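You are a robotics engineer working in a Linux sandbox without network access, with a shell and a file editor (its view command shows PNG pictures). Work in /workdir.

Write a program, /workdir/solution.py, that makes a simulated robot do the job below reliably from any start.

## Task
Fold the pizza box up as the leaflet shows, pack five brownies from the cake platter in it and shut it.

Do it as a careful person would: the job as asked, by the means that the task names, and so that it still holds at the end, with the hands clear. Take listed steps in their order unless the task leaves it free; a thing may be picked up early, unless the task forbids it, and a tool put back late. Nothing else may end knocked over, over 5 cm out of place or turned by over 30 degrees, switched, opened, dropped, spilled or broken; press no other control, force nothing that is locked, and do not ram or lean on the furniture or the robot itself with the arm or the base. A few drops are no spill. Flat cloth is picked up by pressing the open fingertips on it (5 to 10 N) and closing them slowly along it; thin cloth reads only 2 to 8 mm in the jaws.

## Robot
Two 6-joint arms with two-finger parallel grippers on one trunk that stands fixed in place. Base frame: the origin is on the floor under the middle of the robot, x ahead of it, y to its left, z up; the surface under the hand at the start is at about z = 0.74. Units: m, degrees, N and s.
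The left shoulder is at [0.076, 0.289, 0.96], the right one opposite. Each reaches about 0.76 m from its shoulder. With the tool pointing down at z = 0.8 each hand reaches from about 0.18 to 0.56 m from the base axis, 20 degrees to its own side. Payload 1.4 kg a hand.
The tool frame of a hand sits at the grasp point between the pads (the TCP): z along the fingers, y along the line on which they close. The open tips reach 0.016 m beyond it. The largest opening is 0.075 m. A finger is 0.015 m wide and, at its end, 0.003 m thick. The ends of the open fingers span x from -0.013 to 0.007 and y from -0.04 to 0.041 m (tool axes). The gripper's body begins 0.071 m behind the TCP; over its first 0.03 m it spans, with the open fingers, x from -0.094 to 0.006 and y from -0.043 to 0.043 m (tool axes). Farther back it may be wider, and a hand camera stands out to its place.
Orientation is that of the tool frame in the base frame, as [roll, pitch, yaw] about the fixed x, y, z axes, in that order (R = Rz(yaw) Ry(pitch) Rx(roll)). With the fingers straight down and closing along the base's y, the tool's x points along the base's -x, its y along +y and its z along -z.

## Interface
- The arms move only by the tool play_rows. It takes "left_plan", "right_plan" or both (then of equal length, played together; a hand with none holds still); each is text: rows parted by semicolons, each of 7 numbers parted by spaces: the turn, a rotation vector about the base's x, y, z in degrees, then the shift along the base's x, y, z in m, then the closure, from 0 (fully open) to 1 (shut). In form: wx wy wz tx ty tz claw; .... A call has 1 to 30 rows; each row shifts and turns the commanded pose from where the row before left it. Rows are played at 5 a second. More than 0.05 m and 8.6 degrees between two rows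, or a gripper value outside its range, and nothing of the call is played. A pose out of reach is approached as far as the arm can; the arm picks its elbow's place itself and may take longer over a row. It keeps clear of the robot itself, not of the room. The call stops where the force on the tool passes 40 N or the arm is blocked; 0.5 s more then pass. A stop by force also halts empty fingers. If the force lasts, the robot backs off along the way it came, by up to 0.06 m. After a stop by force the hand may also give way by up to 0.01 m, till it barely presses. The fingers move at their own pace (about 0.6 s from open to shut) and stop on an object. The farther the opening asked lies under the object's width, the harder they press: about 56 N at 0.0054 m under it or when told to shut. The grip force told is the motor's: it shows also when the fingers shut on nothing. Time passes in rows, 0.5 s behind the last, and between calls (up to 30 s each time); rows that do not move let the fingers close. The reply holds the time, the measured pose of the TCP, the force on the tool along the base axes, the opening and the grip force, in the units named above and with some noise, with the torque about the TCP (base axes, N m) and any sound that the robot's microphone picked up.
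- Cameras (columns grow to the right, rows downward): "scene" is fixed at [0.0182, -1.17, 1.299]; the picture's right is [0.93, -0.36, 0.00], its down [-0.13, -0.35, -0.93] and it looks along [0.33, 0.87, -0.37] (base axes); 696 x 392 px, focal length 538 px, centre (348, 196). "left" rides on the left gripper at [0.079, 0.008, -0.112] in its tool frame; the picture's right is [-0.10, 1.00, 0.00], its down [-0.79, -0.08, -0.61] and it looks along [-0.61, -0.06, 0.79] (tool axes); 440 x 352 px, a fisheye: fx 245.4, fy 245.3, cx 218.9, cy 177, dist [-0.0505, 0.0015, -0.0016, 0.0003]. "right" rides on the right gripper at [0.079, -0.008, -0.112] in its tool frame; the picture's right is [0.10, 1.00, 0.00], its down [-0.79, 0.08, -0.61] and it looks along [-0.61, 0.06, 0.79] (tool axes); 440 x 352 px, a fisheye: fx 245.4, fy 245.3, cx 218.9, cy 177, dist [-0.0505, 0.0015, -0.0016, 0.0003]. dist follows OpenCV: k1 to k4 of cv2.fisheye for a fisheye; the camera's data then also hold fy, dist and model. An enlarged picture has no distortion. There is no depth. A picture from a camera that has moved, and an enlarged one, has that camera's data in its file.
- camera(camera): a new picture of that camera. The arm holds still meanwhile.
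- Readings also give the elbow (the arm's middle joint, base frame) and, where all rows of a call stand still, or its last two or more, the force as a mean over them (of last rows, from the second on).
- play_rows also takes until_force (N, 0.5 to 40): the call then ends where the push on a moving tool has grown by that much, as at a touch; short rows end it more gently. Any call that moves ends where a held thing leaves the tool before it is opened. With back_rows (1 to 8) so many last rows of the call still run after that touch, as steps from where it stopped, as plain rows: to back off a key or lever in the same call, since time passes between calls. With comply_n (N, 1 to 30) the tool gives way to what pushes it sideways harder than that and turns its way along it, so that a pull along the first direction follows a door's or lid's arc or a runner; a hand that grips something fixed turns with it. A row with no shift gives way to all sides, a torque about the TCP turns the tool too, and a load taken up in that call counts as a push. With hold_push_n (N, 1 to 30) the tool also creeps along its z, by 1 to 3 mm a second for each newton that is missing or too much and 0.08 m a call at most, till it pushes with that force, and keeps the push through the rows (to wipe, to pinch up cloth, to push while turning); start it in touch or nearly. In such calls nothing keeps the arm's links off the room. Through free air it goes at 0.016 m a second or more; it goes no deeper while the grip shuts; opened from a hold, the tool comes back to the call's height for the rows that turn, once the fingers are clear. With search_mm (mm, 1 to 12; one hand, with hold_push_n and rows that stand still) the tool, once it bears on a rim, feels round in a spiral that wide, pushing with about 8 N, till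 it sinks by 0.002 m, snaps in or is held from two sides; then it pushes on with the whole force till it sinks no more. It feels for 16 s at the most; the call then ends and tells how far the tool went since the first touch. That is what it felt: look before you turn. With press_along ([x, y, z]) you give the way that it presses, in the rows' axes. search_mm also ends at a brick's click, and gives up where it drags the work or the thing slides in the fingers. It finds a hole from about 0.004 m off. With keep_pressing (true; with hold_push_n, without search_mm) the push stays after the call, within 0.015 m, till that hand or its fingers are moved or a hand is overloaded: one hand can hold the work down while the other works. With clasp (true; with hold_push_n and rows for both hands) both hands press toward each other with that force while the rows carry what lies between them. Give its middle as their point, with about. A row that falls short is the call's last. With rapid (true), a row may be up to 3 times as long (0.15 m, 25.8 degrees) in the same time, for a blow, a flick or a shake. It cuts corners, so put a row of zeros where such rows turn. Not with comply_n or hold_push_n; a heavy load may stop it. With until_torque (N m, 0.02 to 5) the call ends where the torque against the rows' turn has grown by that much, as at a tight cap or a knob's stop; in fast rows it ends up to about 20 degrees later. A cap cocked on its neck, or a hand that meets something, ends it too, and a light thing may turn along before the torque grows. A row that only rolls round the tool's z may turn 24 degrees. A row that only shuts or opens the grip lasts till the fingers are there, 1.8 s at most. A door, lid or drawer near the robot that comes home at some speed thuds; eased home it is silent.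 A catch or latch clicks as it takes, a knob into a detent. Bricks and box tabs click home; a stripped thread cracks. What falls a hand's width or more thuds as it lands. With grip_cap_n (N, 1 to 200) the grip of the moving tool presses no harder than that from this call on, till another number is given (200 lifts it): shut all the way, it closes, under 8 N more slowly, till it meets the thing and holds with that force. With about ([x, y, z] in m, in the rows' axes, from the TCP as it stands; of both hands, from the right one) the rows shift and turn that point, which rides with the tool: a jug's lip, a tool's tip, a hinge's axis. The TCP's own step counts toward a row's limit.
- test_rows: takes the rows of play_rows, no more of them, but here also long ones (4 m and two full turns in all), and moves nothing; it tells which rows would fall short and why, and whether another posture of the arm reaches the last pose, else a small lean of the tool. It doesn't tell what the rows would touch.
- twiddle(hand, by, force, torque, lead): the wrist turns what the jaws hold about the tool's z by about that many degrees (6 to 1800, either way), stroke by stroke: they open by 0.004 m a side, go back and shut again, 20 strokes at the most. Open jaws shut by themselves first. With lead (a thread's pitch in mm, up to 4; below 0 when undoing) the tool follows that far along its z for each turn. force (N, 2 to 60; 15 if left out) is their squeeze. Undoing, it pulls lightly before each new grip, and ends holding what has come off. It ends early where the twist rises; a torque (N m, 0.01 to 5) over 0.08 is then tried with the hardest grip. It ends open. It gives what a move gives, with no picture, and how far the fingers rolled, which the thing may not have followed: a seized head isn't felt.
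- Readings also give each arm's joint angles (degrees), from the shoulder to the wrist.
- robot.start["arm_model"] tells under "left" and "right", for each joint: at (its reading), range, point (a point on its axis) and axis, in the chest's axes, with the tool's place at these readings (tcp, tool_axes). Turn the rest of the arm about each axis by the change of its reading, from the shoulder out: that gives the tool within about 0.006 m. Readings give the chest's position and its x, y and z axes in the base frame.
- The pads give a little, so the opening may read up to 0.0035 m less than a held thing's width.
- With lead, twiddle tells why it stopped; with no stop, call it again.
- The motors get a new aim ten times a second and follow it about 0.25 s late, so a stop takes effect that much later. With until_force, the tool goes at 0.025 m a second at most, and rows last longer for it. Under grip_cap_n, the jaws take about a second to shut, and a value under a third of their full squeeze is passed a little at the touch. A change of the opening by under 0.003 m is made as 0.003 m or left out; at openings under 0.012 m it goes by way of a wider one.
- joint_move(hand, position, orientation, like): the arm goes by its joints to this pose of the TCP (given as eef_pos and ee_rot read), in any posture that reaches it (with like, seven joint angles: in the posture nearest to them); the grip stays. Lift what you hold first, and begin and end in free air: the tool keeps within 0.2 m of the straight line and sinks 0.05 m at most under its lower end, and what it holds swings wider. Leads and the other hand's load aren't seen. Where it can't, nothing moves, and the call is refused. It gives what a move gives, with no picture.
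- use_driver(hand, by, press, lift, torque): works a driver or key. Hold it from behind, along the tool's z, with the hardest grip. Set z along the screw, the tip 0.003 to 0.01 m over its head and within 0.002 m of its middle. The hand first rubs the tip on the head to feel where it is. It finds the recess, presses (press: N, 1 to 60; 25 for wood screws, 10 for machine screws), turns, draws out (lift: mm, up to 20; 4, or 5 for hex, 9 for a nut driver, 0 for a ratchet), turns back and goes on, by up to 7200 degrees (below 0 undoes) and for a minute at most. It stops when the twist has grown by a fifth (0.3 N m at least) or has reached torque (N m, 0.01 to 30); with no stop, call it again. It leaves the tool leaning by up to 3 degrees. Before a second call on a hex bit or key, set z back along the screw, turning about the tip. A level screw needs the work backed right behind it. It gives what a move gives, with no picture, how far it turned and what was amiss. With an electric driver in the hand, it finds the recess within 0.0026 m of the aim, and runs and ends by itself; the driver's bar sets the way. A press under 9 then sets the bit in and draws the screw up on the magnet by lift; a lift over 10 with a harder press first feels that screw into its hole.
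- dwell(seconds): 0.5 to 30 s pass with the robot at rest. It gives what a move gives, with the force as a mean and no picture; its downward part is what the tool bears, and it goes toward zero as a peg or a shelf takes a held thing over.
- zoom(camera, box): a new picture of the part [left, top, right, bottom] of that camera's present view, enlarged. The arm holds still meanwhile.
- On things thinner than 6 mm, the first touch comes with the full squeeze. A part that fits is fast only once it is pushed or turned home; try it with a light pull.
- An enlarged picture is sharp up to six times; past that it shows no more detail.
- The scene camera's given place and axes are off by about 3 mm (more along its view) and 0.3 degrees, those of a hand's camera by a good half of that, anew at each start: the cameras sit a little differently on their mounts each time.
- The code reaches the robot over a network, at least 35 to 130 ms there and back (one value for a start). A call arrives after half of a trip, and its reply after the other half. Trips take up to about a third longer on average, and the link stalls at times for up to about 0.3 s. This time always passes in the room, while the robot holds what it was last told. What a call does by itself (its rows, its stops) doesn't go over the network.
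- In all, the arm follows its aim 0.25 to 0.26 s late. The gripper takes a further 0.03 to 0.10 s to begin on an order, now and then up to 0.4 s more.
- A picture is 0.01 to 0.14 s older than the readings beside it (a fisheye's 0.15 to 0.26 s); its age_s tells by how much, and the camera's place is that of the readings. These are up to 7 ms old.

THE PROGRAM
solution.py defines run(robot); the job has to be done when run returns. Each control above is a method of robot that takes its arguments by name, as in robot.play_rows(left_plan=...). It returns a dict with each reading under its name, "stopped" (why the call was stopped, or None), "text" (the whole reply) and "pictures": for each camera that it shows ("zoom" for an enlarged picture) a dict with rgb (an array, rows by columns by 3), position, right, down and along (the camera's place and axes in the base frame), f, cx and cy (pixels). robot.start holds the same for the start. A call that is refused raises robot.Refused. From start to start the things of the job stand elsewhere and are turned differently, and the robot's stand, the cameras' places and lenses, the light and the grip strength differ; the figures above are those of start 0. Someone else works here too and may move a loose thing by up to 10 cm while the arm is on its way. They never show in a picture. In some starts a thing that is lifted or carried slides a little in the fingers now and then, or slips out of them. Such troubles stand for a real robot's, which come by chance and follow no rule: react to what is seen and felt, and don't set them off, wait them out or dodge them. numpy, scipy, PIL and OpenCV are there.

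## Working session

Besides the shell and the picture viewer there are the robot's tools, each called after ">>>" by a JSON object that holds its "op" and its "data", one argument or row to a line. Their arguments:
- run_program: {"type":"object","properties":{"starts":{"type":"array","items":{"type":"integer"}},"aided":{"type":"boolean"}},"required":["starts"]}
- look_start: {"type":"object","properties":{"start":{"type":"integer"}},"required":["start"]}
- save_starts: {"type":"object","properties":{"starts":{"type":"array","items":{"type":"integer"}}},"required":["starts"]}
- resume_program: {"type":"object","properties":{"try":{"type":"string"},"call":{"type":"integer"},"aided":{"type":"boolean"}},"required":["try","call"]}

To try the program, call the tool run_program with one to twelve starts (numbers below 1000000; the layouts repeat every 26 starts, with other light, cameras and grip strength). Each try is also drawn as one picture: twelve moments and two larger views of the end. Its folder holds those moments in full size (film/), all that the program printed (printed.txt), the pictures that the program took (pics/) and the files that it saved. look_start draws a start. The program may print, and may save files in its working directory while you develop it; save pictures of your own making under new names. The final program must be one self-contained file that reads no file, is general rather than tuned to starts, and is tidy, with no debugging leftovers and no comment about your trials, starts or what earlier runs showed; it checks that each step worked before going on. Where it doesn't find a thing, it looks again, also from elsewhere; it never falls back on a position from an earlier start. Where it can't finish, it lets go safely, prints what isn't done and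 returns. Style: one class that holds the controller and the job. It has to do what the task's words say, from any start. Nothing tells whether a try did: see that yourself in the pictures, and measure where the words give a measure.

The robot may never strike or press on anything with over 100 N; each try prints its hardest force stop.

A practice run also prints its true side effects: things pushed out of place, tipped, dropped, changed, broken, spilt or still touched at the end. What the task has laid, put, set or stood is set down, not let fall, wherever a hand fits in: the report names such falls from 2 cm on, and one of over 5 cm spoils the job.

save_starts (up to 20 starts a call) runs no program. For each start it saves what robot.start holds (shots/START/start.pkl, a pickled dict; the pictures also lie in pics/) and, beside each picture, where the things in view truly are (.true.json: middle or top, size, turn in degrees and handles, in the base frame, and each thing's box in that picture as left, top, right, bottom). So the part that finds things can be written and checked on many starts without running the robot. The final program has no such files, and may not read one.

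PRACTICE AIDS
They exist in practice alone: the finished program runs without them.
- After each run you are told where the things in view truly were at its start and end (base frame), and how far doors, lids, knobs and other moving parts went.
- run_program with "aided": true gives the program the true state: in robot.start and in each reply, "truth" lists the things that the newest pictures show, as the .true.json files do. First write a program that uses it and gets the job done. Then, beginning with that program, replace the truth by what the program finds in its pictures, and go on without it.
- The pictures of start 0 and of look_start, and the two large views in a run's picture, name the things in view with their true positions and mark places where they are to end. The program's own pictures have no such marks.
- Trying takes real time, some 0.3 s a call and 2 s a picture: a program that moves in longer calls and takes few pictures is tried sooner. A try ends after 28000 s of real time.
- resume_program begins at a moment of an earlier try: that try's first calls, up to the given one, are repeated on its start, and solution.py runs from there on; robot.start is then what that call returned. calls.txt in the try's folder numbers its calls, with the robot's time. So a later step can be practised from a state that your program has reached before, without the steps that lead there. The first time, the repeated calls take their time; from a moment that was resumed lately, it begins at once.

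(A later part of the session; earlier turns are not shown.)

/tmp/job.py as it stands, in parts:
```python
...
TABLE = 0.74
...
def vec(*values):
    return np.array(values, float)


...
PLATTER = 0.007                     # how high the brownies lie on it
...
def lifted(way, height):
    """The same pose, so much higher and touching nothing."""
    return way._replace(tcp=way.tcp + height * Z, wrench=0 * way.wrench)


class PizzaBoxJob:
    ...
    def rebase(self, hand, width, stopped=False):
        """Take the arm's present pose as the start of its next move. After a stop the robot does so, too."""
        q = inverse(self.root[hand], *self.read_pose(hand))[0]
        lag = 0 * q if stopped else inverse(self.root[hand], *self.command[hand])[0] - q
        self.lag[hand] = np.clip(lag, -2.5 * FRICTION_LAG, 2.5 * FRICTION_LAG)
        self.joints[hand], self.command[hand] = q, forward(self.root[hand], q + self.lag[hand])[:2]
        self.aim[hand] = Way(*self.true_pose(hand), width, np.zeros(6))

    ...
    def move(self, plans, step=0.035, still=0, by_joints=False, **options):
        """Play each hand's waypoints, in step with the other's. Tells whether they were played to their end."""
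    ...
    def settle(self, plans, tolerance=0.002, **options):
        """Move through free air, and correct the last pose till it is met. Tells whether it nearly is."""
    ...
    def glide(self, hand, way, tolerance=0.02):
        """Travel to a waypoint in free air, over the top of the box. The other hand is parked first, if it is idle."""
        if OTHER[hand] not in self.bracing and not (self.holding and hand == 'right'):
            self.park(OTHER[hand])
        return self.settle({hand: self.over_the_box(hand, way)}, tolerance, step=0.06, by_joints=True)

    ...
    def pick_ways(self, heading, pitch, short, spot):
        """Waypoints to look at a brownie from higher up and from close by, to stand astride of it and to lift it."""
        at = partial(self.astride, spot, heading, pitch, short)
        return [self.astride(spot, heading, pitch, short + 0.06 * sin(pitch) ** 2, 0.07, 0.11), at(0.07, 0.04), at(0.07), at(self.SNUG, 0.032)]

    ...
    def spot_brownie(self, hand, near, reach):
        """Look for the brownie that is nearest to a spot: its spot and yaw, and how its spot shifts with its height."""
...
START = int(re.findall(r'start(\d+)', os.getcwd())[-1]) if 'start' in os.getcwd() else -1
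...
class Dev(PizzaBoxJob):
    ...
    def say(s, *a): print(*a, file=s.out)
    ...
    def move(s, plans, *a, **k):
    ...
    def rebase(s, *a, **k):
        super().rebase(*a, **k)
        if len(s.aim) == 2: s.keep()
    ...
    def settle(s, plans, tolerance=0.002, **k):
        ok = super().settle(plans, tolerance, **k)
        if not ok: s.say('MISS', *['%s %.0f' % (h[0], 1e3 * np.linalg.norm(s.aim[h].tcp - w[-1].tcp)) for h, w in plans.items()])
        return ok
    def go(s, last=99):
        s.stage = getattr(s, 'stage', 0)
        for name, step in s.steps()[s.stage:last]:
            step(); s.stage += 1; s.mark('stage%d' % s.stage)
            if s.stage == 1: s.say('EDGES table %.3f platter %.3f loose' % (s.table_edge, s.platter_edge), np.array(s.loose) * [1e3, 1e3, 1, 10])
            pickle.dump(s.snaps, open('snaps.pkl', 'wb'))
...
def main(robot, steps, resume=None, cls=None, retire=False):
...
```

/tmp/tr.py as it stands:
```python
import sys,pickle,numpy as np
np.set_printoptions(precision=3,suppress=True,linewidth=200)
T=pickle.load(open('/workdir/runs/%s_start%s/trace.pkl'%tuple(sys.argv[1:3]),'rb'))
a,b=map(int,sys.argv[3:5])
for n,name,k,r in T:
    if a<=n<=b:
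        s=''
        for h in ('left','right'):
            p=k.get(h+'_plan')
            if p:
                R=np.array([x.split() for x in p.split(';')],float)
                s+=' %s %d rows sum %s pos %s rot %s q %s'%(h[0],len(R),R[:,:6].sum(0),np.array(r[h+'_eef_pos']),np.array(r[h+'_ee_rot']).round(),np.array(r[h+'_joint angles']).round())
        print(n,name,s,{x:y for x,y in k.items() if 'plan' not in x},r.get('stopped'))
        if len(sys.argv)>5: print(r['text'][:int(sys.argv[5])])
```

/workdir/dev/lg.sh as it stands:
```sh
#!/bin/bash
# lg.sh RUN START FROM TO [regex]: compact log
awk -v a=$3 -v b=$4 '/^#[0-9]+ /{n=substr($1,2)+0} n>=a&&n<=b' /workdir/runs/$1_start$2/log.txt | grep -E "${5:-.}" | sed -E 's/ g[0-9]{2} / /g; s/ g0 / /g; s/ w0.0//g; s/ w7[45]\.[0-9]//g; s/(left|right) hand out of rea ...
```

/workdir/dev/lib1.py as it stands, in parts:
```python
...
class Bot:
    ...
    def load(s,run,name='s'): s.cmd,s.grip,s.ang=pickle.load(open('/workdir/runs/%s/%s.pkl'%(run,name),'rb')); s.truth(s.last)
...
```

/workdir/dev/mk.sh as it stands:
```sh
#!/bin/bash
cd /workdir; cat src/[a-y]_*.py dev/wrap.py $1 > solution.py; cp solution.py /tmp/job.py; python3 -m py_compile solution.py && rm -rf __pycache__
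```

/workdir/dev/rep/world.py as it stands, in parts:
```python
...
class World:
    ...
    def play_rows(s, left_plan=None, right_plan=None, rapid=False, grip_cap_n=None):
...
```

>>> {"op": "resume_program", "data": {
  "try": "087_start29",
  "call": 226,
  "aided": true
}}

```text
start 29: the program ran to its end; ended at 802 s after 187 calls; force stops 1, the hardest at 52 N; side effects: brownie broken; picture: runs/090_start29/film.png
truly, at the start (base frame, m): pizza box middle [0.379, -0.087, 0.741], turned 165.0 degrees; brownie middle [0.616, 0.11, 0.757], turned -87.0 degrees; pizza box inside top [0.379, -0.089, 0.743], turned 165.0 degrees; brownie middle [0.615, -0.2, 0.757], turned -87.0 degrees; brownie middle [0.615, -0.045, 0.757], turned -91.0 degrees; brownie middle [0.614, 0.033, 0.757], turned -92.0 degrees; brownie middle [0.616, -0.122, 0.757], turned -88.0 degrees; pizza box back wall middle [0.346, -0.21, 0.741], turned to -0.0 degrees (shut 90.0, open 0.0); pizza box right front ear middle [0.295, 0.068, 0.741], turned to -0.0 degrees (shut 90.0, open 0.0); pizza box inner wall middle [0.428, 0.091, 0.741], turned to 0.0 degrees (shut 90.0, open 0.0); pizza box wall top middle [0.42, 0.064, 0.741], turned to -0.0 degrees (shut 90.0, open 0.0); pizza box right back ear middle [0.228, -0.177, 0.741], turned to 0.0 degrees (shut 90.0, open 0.0); pizza box left back ear middle [0.464, -0.242, 0.741], turned to 0.0 degrees (shut 90.0, open 0.0); pizza box front wall middle [0.413, 0.036, 0.741], turned to -0.0 degrees (shut 90.0, open 0.0); pizza box right side middle [0.262, -0.055, 0.741], turned to -0.0 degrees (shut 90.0, open 0.0); pizza box left side middle [0.497, -0.119, 0.741], turned to 0.0 degrees (shut 90.0, open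 0.0)
truly, at the end (base frame, m): pizza box middle [0.311, 0.118, 0.741], turned 180.0 degrees; brownie middle [0.347, 0.061, 0.753], turned 0.0 degrees; pizza box inside top [0.311, 0.117, 0.743], turned 180.0 degrees; brownie middle [0.273, 0.06, 0.753], turned 179.0 degrees; brownie middle [0.274, 0.063, 0.773], turned 179.0 degrees; brownie middle [0.349, 0.109, 0.753], turned 0.0 degrees; brownie middle [0.27, 0.114, 0.753], turned 0.0 degrees; pizza box lid flap middle [0.309, -0.195, 0.877], turned to 70.1 degrees (shut 90.0, open 0.0); pizza box wall top middle [0.311, 0.217, 0.793], turned to 88.3 degrees (shut 90.0, open 0.0); pizza box front wall middle [0.311, 0.22, 0.767], turned to 89.4 degrees (shut 90.0, open 0.0); pizza box inner wall middle [0.311, 0.213, 0.768], turned to 90.9 degrees (shut 90.0, open 0.0); pizza box lid middle [0.309, -0.114, 0.81], turned to 1.8 degrees (shut 90.0, open 0.0); pizza box right lid wing middle [0.218, -0.107, 0.83], turned to 92.1 degrees (shut 90.0, open 0.0); pizza box left lid wing middle [0.4, -0.108, 0.83], turned to 93.8 degrees (shut 90.0, open 0.0); pizza box right side middle [0.214, 0.119, 0.767], turned to 90.5 degrees (shut 90.0, open 0.0); pizza box left side middle [0.407, 0.118, 0.767], turned to 90.7 degrees (shut 90.0, open 0.0)
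truly, parts that move: pizza box back wall turns from 90 (shut) to 0 (open) degrees: -0 at the start, -0 to 28.2 on the way, 26.6 at the end; pizza box right front ear turns from 90 (shut) to 0 (open) degrees: -0 at the start, -0 to 89.9 on the way, 89.6 at the end; pizza box inner wall turns from 90 (shut) to 0 (open) degrees: 0 at the start, 0 to 99.3 on the way, 90.9 at the end; pizza box wall top turns from 90 (shut) to 0 (open) degrees: -0 at the start, -0 to 89.7 on the way, 88.3 at the end; pizza box right back ear turns from 90 (shut) to 0 (open) degrees: 0 at the start, 0 to 95.2 on the way, 95.2 at the end; pizza box left back ear turns from 90 (shut) to 0 (open) degrees: 0 at the start, 0 to 98.5 on the way, 98.5 at the end; pizza box front wall turns from 90 (shut) to 0 (open) degrees: -0 at the start, -0 to 90.4 on the way, 89.4 at the end; pizza box right side turns from 90 (shut) to 0 (open) degrees: -0 at the start, -0 to 90.5 on the way, 90.5 at the end
stage6 #250 t556; GIVEUP only 3 brownies are in the box
MARK stop #411 t798 BW=27 nFE=90 IW=91 WT=88 nBE=95 fBE=98 FW=89 nS=90 fS=91 FL=70 L=2 fW=94 nW=92 fFE=90; MARK end #413 t802 BW=27 nFE=90 IW=91 WT=88 nBE=95 fBE=98 FW=89 nS=90 fS=91 FL=70 L=2 fW=94 nW=92 fFE=90;
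```

```bash
cd /workdir; W=130 dev/lg.sh 090 29 250 412 | grep -v "overhead\|park" | cut -c1-125 | head -150
```

```text
#250 press_wal B309,119,0.0 WT=88 |l -3,100,88 F0,0,-0 
MARK stage6 #250 BW=27 nFE=90 IW=91 WT=88 nBE=95 fBE=98 FW=89 nS=90 fS=91 FL=70 L=2 fW=94 nW=92 fFE=90
#260 pick |r 298,-326,133 w71.3 F1,0,1 
#261 pick |r 296,-325,121 w71.3 F-2,-1,0 
#263 pick |r 307,-320,55 w71.3 F0,1,1 
#265 pick |r 304,-320,43 w71.3 F-2,-1,0 
#266 pick |r 308,-319,48 w71.3 F0,0,-0 
#267 pick |r 306,-319,10 w71.3 F-1,-0,0 
#269 pick |r 306,-321,8 w42.7 g2 F-1,-0,-0 
#269 pick |r 306,-321,8 w42.7 g2 F-1,-0,-0 
#270 pick |r 303,-322,33 w42.7 g2 F1,0,-1 
#271 pick |r 307,-319,40 w42.7 g2 F-1,-0,-0 
#272 carry |r 159,-47,43 w42.7 g2 F-2,-2,0 
#273 carry |r 158,-46,82 w42.7 g2 F-0,1,-2 
#274 carry |r 42,-45,87 w42.7 g2 F1,0,-1 
#275 place |r 38,-46,14 w42.7 g2 F-1,-0,2 
#276 place |r 40,-55,7 w42.7 g2 F1,2,1 
#277 place |r 40,-56,6 w61.7 F0,1,-1 
#278 place |r 40,-60,83 w61.7 F1,0,-0 
#279 place |r 40,-60,84 F-1,-0,-0 
#280 look_in |r 1,-66,182 F1,0,1 
#281 look_in SEE r ok 0.78 178 est 302,120,-0.5 FW~90(89)±1 WT~80(88)±4 IW~92(91)±5 BW~27(27)±3 FL~68(70)±8 fS~90(91)±1 fFE~8
#282 pick |r 295,-242,124 w71.8 F1,0,0 
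#284 pick |r 306,-243,54 w71.8 F-2,-0,1 
#286 pick |r 296,-241,119 w71.8 F3,2,1 
#288 pick |r 310,-242,50 w71.8 F1,0,-1 
#290 pick |r 300,-242,118 w71.8 F3,1,0 
#292 look_in |r -23,-24,189 F1,2,0 
#293 look_in SEE r ok 0.85 229 est 301,120,-0.4 FW~90(89)±1 WT~80(88)±4 IW~92(91)±5 BW~26(27)±2 FL~68(70)±8 fS~89(91)±1 fFE~8
#294 pick |r 287,-164,124 w71.8 F1,0,1 
#296 pick |r 301,-166,52 w71.8 F-1,-1,0 
#298 pick |r 285,-166,120 w71.8 F0,1,0 
#300 pick |r 304,-166,53 w71.8 F-2,-1,1 
#302 pick |r 289,-166,119 w71.8 F3,0,-0 
#304 pick |r 303,-163,51 w71.8 F-4,-0,-0 
#306 look_in |r -21,-20,189 F0,2,1 
#307 look_in SEE r ok 0.86 233 est 301,120,-0.4 FW~90(89)±1 WT~79(88)±4 IW~92(91)±5 BW~27(27)±1 FL~68(70)±9 fS~88(91)±1 fFE~8
#309 pick |l 284,-90,132 w69.0 F0,-1,1 
#311 pick |l 303,-86,51 w69.0 F-3,0,0 
#313 pick |l 306,-86,51 w69.0 F-2,1,1 
#314 pick |l 310,-89,18 w69.0 F0,-0,1 
#316 pick |l 309,-90,15 w42.6 F-1,0,1 
#316 pick |l 309,-90,15 w42.6 F-1,0,1 
#317 holds |l 308,-90,14 w39.4 F2,-1,-1 
#318 holds |l 308,-89,14 w37.0 g2 F-0,-0,1 
#319 pick |l 301,-85,32 w37.0 g3 F-0,0,-1 
#320 pick |l 306,-86,43 w37.0 g2 F2,0,-1 
#321 carry |l 157,-44,40 w37.0 g2 F1,-1,-1 
#322 carry |l 157,-43,87 w37.0 g2 F-0,-1,-1 
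#323 carry |l -39,-44,92 w37.0 g2 F1,0,-1 
#324 place |l -41,-45,14 w37.0 g2 F-0,1,1 
#325 place B309,118,0.0 |l -40,-57,9 w37.0 g2 F1,1,2 
#326 place B310,118,0.0 |l -44,-56,8 w62.0 F-2,2,4 
#327 place |l -40,-59,86 w62.2 F0,0,-1 
#328 place |l -40,-59,88 F0,0,-2 
#329 look_in |l -1,-1,195 F-1,1,0 
#330 look_in SEE l ok 0.94 110 est 302,121,-0.3 FW~90(89)±1 WT~78(88)±4 IW~100(91)±3 BW~26(27)±2 FL~68(70)±9 fS~89(91)±1 fFE~
#331 pick |l 293,-14,130 w72.0 F1,-1,1 
#333 pick |l 312,-10,55 w69.0 F1,-0,1 
#334 pick |l 309,-9,53 w69.0 F-0,1,0 
#336 pick |l 308,-13,54 w69.0 F2,-1,1 
#337 pick |l 309,-10,16 w69.0 F-1,0,1 
#338 pick |l 307,-10,12 w43.4 g3 F-2,1,1 
#339 pick |l 304,-8,34 w43.4 g2 F0,1,-0 
#340 pick |l 309,-9,46 w43.4 g2 F-1,1,-1 
#341 carry |l 158,-45,42 w43.4 g2 F1,-1,-1 
#342 carry |l 158,-45,88 w43.4 g2 F-0,-1,-1 
#343 carry |l -39,-45,93 w43.4 g2 F0,-0,0 
#344 place |l -37,-53,19 w43.4 g2 F-0,-1,2 
#345 place |l -37,-61,12 w43.4 g2 F-0,0,4 
#346 place |l -38,-59,9 w62.3 F1,-0,0 
#347 place |l -40,-58,87 w62.4 F-1,0,-1 
#348 place |l -39,-57,88 F0,1,-0 
#349 look_in |l -0,-1,195 F-1,0,0 
#350 look_in SEE l ok 0.93 113 est 303,122,-0.3 FW~90(89)±1 WT~77(88)±5 IW~100(91)±4 BW~26(27)±2 FL~68(70)±10 fS~89(91)±1 fFE
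#360 pick |r 295,-244,118 w71.8 F2,1,0 
#362 pick |r 309,-241,53 w71.8 F1,1,-0 
#364 pick |r 309,-243,45 w71.8 F-1,-1,-1 
#365 pick |r 312,-242,10 w71.8 F-1,-0,0 
#367 pick |r 312,-241,7 w42.2 g3 F0,-0,-0 
#367 pick |r 312,-241,7 w42.2 g3 F0,-0,-0 
#368 pick |r 308,-242,32 w42.2 g2 F-1,-1,-1 
#369 carry |r 156,12,43 w42.2 g3 F-0,-0,0 
#370 carry |r 156,10,89 w42.2 g3 F-1,-2,-1 
#371 carry |r 43,14,95 w42.2 g3 F0,1,-1 
#372 place |r 37,12,16 w42.2 g2 F-0,-1,0 
#373 place |r 39,-8,8 w42.2 g2 F-1,1,2 
#374 place B311,118,0.0 |r 38,-8,8 w62.2 F1,2,1 
#375 place |r 38,-9,87 w62.2 F0,-0,-1 
#376 place |r 38,-9,89 F-1,-0,-0 
#377 look_in |r -23,-24,194 F-1,-2,-1 
#378 look_in SEE r ok 0.77 232 est 303,121,-0.5 FW~90(89)±1 WT~74(88)±5 IW~100(91)±4 BW~27(27)±1 FL~68(70)±10 fS~87(91)±1 fFE
#379 pick |r 288,-168,120 w72.0 F0,-0,-0 
#381 pick |r 302,-166,55 w72.0 F-2,-2,-0 
#382 pick |r 307,-162,56 w69.0 F-2,-1,0 
#383 pick |r 308,-164,55 w69.0 F-0,0,1 
#385 pick |r 308,-166,48 w69.0 F-3,-2,-0 
#386 pick |r 311,-165,17 w69.0 F-0,-1,1 
#389 pick |r 309,-165,10 w43.0 g2 F-3,-1,1 
#389 pick |r 309,-165,10 w43.0 g2 F-3,-1,1 
#389 pick |r 309,-165,10 w43.0 g2 F-3,-1,1 
#390 pick |r 306,-166,29 w43.0 g2 F0,0,-1 
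#391 pick |r 311,-165,42 w43.0 g2 F3,0,-2 
#392 carry |r 160,11,46 w43.0 g2 F-0,0,-1 
#393 carry |r 159,10,85 w43.0 g2 F2,1,-1 
#394 carry |r -39,9,91 w43.0 g2 F2,1,-1 
#395 place |r -41,11,15 w43.0 g2 F0,-0,-0 
#396 place |r -39,-5,11 w43.0 g2 F-0,0,2 
#397 place |r -39,-6,11 w62.0 F-1,0,1 
#398 place |r -39,-10,88 w62.0 F0,-0,-1 
#399 place |r -39,-10,88 F-0,0,-1 
#400 look_in |r -22,-23,195 F-1,-1,-1 
#401 look_in SEE r ok 0.78 236 est 304,121,-0.6 FW~90(89)±1 WT~69(88)±5 IW~101(91)±4 BW~28(27)±1 FL~68(70)±11 fS~87(91)±1 fFE
GIVEUP only 3 brownies are in the box
MARK stop #411 BW=27 nFE=90 IW=91 WT=88 nBE=95 fBE=98 FW=89 nS=90 fS=91 FL=70 L=2 fW=94 nW=92 fFE=90
#412 retire |l -5,329,223 F1,1,1 |r 30,-220,225 F-1,-1,-1 
```

View /workdir/runs/090_start29/film.png

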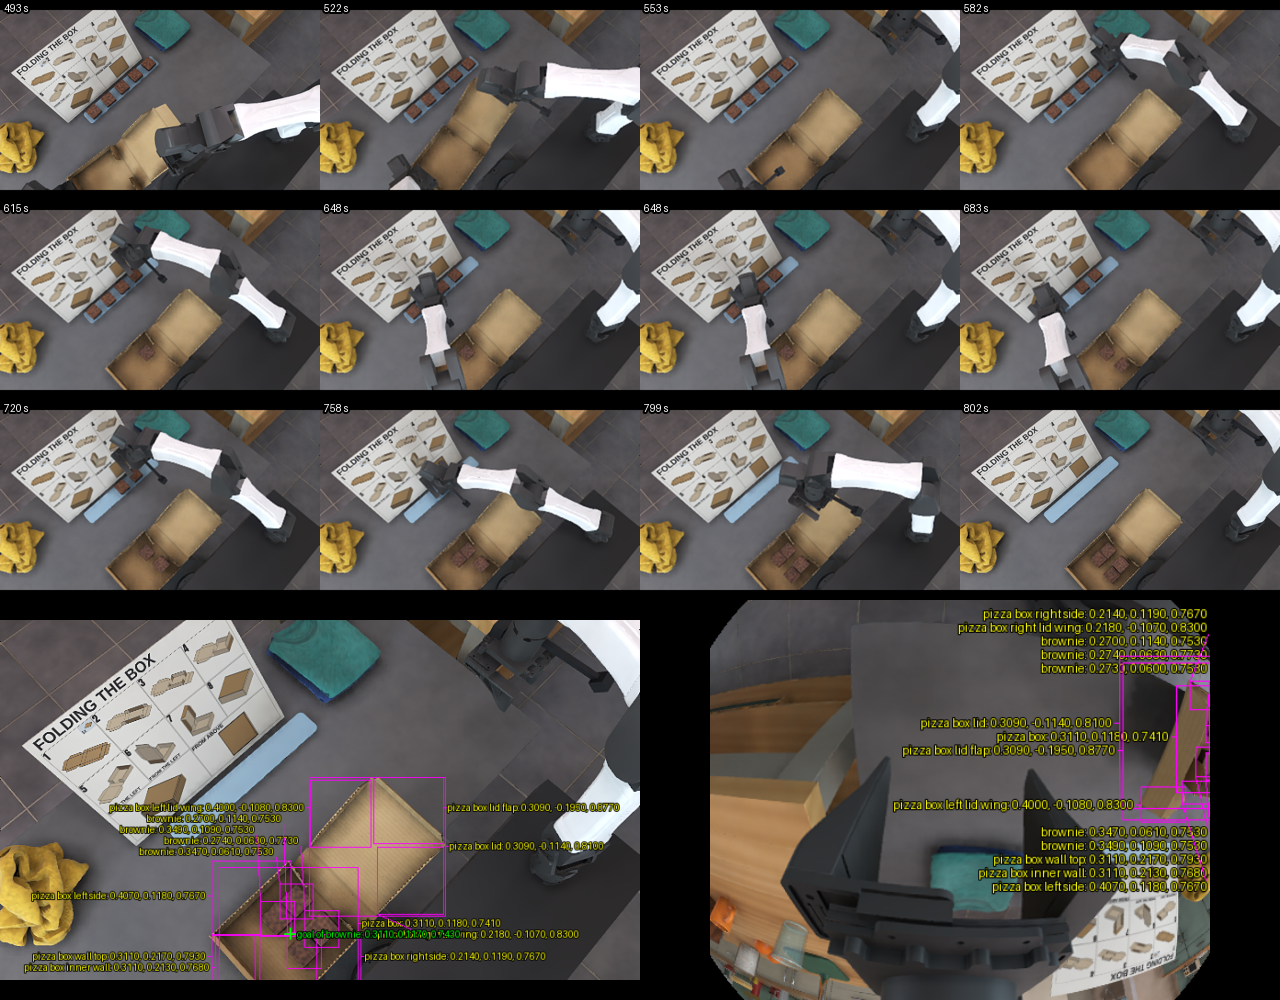

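```bash
cd /workdir; python3 /tmp/tr.py 090 29 314 319 | cut -c1-420; python3 /tmp/tr.py 090 29 386 389 | cut -c1-420; ls runs/090_start29/pics | grep png | tr '\n' ' '; cat runs/090_start29/calls.txt | sed -n '56,62p'
```

```text
314 play_rows  l 5 rows sum [-0.333 -0.082  0.433 -0.001  0.    -0.041] pos [0.606 0.027 0.772] rot [179.  40. 178.] q [ 30.  67.   0.  54.  24. 109.  23.] {} None
315 play_rows  l 5 rows sum [0. 0. 0. 0. 0. 0.] pos [0.607 0.027 0.769] rot [179.  40. 179.] q [ 30.  67.   0.  54.  23. 109.  23.] {'grip_cap_n': 2} stopped in row 5 (left hand): the held thing left the tool; the commanded pose is now the measured one
316 play_rows  l 5 rows sum [ 1.836  1.543 -0.482 -0.008  0.003 -0.01 ] pos [0.606 0.025 0.769] rot [179.  40. 178.] q [ 30.  67.   0.  54.  23. 109.  22.] {'grip_cap_n': 2} None
317 play_rows  l 4 rows sum [0. 0. 0. 0. 0. 0.] pos [0.604 0.026 0.769] rot [178.  39. 178.] q [ 30.  67.   0.  54.  23. 109.  22.] {} None
318 play_rows  l 4 rows sum [0. 0. 0. 0. 0. 0.] pos [0.604 0.026 0.768] rot [178.  39. 178.] q [ 30.  67.   0.  54.  23. 109.  22.] {} None
319 play_rows  l 4 rows sum [-0.839 -1.433  0.     0.005 -0.003  0.047] pos [0.599 0.03  0.787] rot [177.  38. 177.] q [ 30.  66.   0.  52.  29. 109.  22.] {} None
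386 play_rows  r 5 rows sum [-0.069 -0.429 -0.089  0.001  0.    -0.039] pos [ 0.61  -0.042  0.777] rot [-178.   34. -174.] q [ 28.  71.   0.  43.  34. 104.  19.] {} None
387 play_rows  r 5 rows sum [0. 0. 0. 0. 0. 0.] pos [ 0.61  -0.043  0.772] rot [-178.   34. -174.] q [ 28.  71.   0.  44.  34. 104.  19.] {'grip_cap_n': 2} stopped in row 5 (right hand): the held thing left the tool; the commanded pose is now the measured one
388 play_rows  r 5 rows sum [-0.159  0.966  0.278 -0.001 -0.002 -0.008] pos [ 0.61  -0.042  0.772] rot [-178.   34. -174.] q [ 28.  71.   0.  44.  34. 104.  19.] {'grip_cap_n': 2} stopped in row 1 (right hand): the held thing left the tool; the commanded pose is now the measured one
389 play_rows  r 5 rows sum [-0.479  0.787 -0.112 -0.001 -0.002 -0.008] pos [ 0.61  -0.042  0.772] rot [-178.   34. -174.] q [ 28.  72.   0.  43.  34. 104.  19.] {'grip_cap_n': 2} None
272_right.png 285_left.png 296_left.png 298_left.png 301_right.png 303_right.png 306_right.png 308_right.png 326_right.png 328_right.png 330_right.png 332_right.png 334_right.png 337_right.png 339_right.png 341_right.png 343_right.png 345_right.png 347_right.png 349_right.png 351_right.png 353_right.png 356_left.png 358_left.png 377_left.png 379_left.png 382_left.png 398_left.png 400_left.png 402_left.png 405_right.png 407_right.png 410_right.png 412_right.png 427_right.png 429_right.png 433_right.png 451_right.png 454_left.png 456_left.png 459_right.png 461_right.png 56 105.9 s play_rows
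57 107.3 s play_rows
58 108.1 s play_rows
59 108.9 s play_rows
60 115.1 s play_rows
61 120.9 s play_rows
62 123.9 s play_rows
```

```bash
cd /workdir; python3 - <<'EOF'
import pickle
T=pickle.load(open('runs/090_start29/trace.pkl','rb'))
for n,name,k,r in T:
    if name=='play_rows' and ('grip_cap_n' in k and k['grip_cap_n']==2 or 313<n<319):
        h='left' if 'left_plan' in k else 'right'
        print(n,h[0],[round(75*(1-float(x.split()[6])),1) for x in k[h+'_plan'].split(';')],r[h+'_grip_width'],r[h+'_gripper_force'],r['time_s'],(r['stopped'] or '')[:20], [l for l in r['text'].split('\n') if ':' not in l[:25]][:3])
print(T[[t[0] for t in T].index(315)][3]['text'])
EOF
python3 - <<'EOF'
import cv2,numpy as np
d='/workdir/runs/090_start29/pics/'
N=['330_right','332_right','334_right','343_right','345_right','356_left','358_left','379_left','433_right']
ims=[cv2.imread(d+n+'.png') for n in N]
for i,n in zip(ims,N): cv2.putText(i,n,(5,15),0,0.5,(0,255,0),1)
cv2.imwrite('/tmp/a.png',np.vstack([np.hstack(ims[i:i+3]) for i in (0,3,6)]))
EOF
```

```text
268 r [49.7, 49.7, 43.0, 43.0, 43.0] 0.0427 2.0 580.7 stopped in row 5 (ri ["right joints allow a turn about the tool's z of: [110.0, -120.0]", 'stopped in row 5 (right hand): the held thing left the tool; the commanded pose is now the measured one']
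269 r [43.0, 43.0, 43.0, 43.0, 43.0] 0.0427 2.2 582.3  ["right joints allow a turn about the tool's z of: [110.0, -120.0]"]
314 l [70.0, 70.0, 70.0, 70.0, 70.0] 0.069 0.1 645.5  ["left joints allow a turn about the tool's z of: [140.0, -90.0]"]
315 l [49.7, 49.7, 43.0, 43.0, 43.0] 0.0425 0.2 648.0 stopped in row 5 (le ["left joints allow a turn about the tool's z of: [140.0, -90.0]", 'stopped in row 5 (left hand): the held thing left the tool; the commanded pose is now the measured one']
316 l [43.0, 43.0, 43.0, 43.0, 43.0] 0.0426 0.3 649.7  ["left joints allow a turn about the tool's z of: [140.0, -90.0]"]
317 l [40.5, 40.5, 39.7, 39.7] 0.0394 0.1 652.0  ["left joints allow a turn about the tool's z of: [140.0, -90.0]"]
318 l [37.2, 37.2, 36.4, 36.4] 0.037 1.8 654.5  ["left joints allow a turn about the tool's z of: [140.0, -90.0]"]
338 l [49.7, 49.7, 43.0, 43.0, 43.0] 0.0434 2.8 686.1  ["left joints allow a turn about the tool's z of: [130.0, -100.0]"]
366 r [49.7, 49.7, 43.0, 43.0, 43.0] 0.0422 2.6 727.6 stopped in row 5 (ri ["right joints allow a turn about the tool's z of: [100.0, -130.0]", 'stopped in row 5 (right hand): the held thing left the tool; the commanded pose is now the measured one']
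367 r [43.0, 43.0, 43.0, 43.0, 43.0] 0.0422 2.8 729.2  ["right joints allow a turn about the tool's z of: [100.0, -130.0]"]
387 r [49.7, 49.7, 43.0, 43.0, 43.0] 0.0437 2.1 761.1 stopped in row 5 (ri ["right joints allow a turn about the tool's z of: [100.0, -140.0]", 'stopped in row 5 (right hand): the held thing left the tool; the commanded pose is now the measured one']
388 r [43.0, 43.0, 43.0, 43.0, 43.0] 0.043 2.6 761.7 stopped in row 1 (ri ["right joints allow a turn about the tool's z of: [100.0, -140.0]", 'stopped in row 1 (right hand): the held thing left the tool; the commanded pose is now the measured one']
389 r [43.0, 43.0, 43.0, 43.0, 43.0] 0.043 1.7 763.3  ["right joints allow a turn about the tool's z of: [100.0, -140.0]"]
time_s: 648.0
left_eef_pos: [0.607, 0.0267, 0.7695]
left_ee_rot: [179.2, 39.9, 178.7]
left_contact_force: [-2.1, 1.3, 0.3]
left_mean force: [-0.8, 0.47, 0.63]
left_ft_torque: [0.01, -0.06, -0.01]
left_grip_width: 0.0425
left_gripper_force: 0.2
left_joint angles: [30.0, 67.4, 0.0, 53.9, 22.8, 108.7, 22.9]
left_elbow: [0.288, 0.1681, 1.0611]
right_eef_pos: [0.3069, -0.4553, 0.982]
right_ee_rot: [-179.5, 0.9, -174.7]
right_contact_force: [1.1, 0.1, 0.4]
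right_mean force: [0.74, -0.07, 0.17]
right_ft_torque: [-0.01, 0.0, -0.02]
right_grip_width: 0.0746
right_gripper_force: 0.1
right_joint angles: [-27.5, 11.2, 0.0, 91.7, 76.1, 90.0, -32.8]
right_elbow: [0.1228, -0.3328, 1.2192]
left joints allow a turn about the tool's z of: [140.0, -90.0]
chest position: [0.0, -0.0, 0.9601]
chest axes: [[1.0, 0.0, 0.0], [0.0, 1.0, 0.0], [0.0, 0.0, 1.0]]
stops so far: 6, the hardest at 52 N
stopped in row 5 (left hand): the held thing left the tool; the commanded pose is now the measured one
```

View /tmp/a.png

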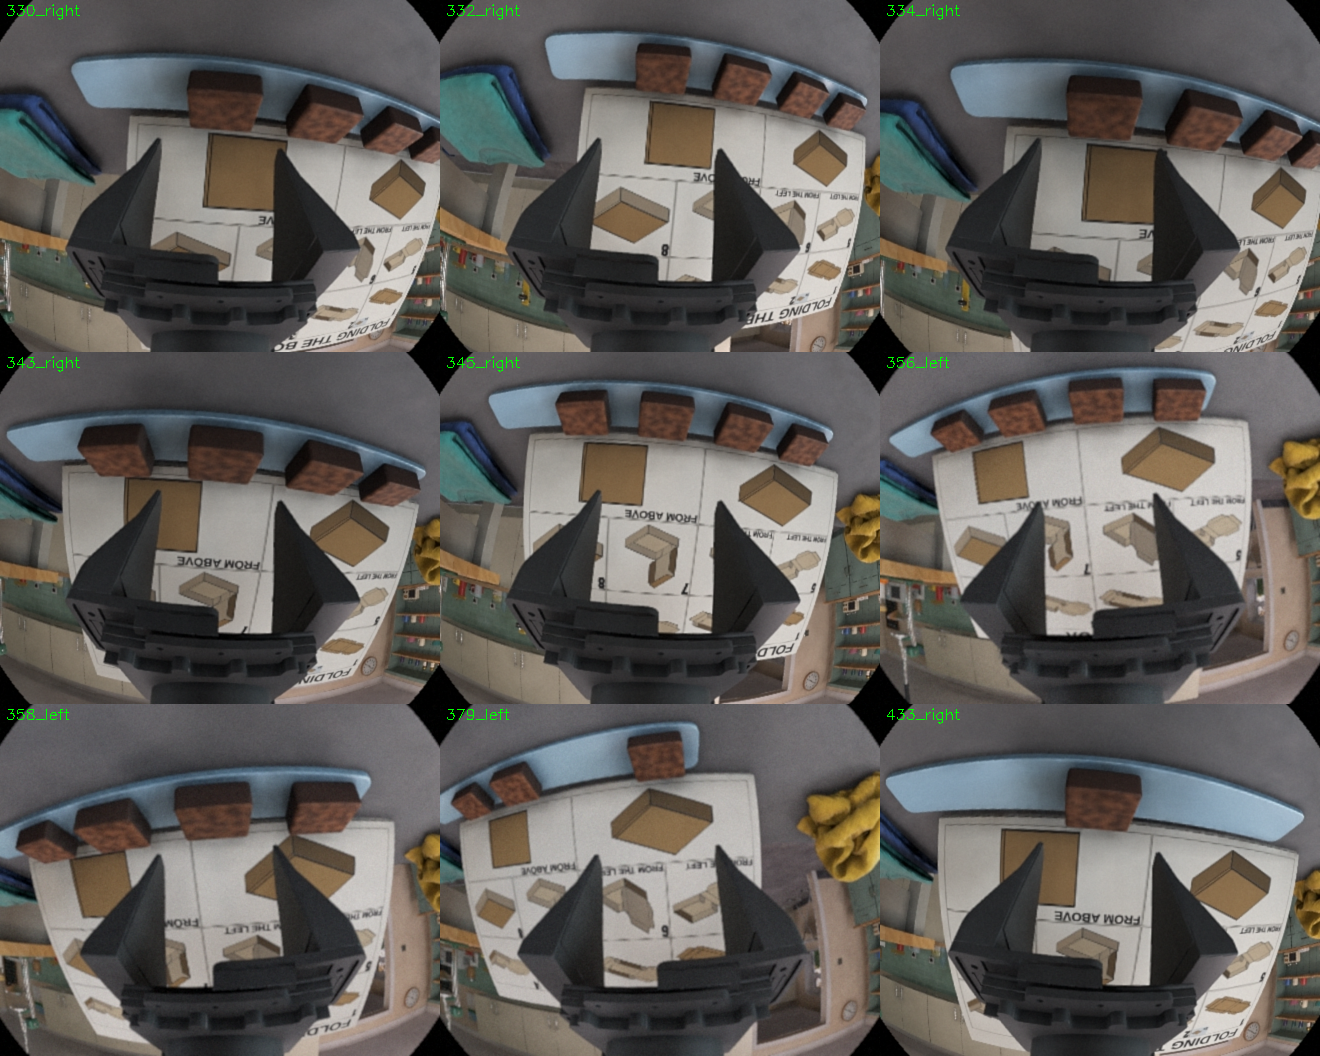

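```bash
cd /workdir; cat > /tmp/x4.py <<'EOF'
def grip_exp(j):
    j.go(1)
    B = sorted(j.loose, key=lambda b: b[1])
    ws, cap = {27: ([52, 52, 48.3, 48.3, 44.7, 44.7, 44.7], 200), 28: ([52, 52, 48.3, 48.3, 44.7, 44.7, 44.7], 2), 32: ([0, 0, 0], 1), 34: ([43.5] * 3, 1),
               35: ([50, 50, 46.7, 46.7, 43.4, 43.4, 43.4], 1), 38: ([49.7, 49.7, 43, 43, 43], 2)}[START]
    for b in B:
        hand = 'right' if b[1] < 0 else 'left'
        spot, grip = vec(b[0], b[1], TABLE + PLATTER), (0, 34, 0.005)
        j.glide(hand, j.pick_ways(*grip, spot)[0], 0.01)
        s = j.spot_brownie(hand, spot, 0.05); spot = s[0] if s else spot
        j.settle({hand: j.pick_ways(*grip, spot)[1:2]}, 0.004)
        s = j.spot_brownie(hand, spot, 0.04); spot = s[0] if s else spot
        _, close, around, up = j.pick_ways(*grip, spot)
        j.settle({hand: [close]}, 0.003)
        j.move({hand: [around]}, step=0.015, still=1)
        o = []
        def rows(ws, **k):
            t = j.robot.t
            r = j.robot.play_rows(**{hand + '_plan': ';'.join('0 0 0 0 0 0 %.4f' % (1 - w / 75) for w in ws)}, **k)
            o.append('%.1f/%.1f%s' % (1e3 * r[hand + '_grip_width'], r[hand + '_gripper_force'], 'S' * bool(r['stopped'])))
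        for rep in range(16):
            rows(ws, grip_cap_n=cap)
            rows([68], grip_cap_n=200); o.pop()
        j.say('GRIP', hand[0], ' '.join(o))
        j.rebase(hand, 0.068, stopped=True)
        j.move({hand: [lifted(around, 0.075)]})
def run(robot): main(robot, grip_exp)
EOF
dev/mk.sh /tmp/x4.py
```

```text
(no output)
```

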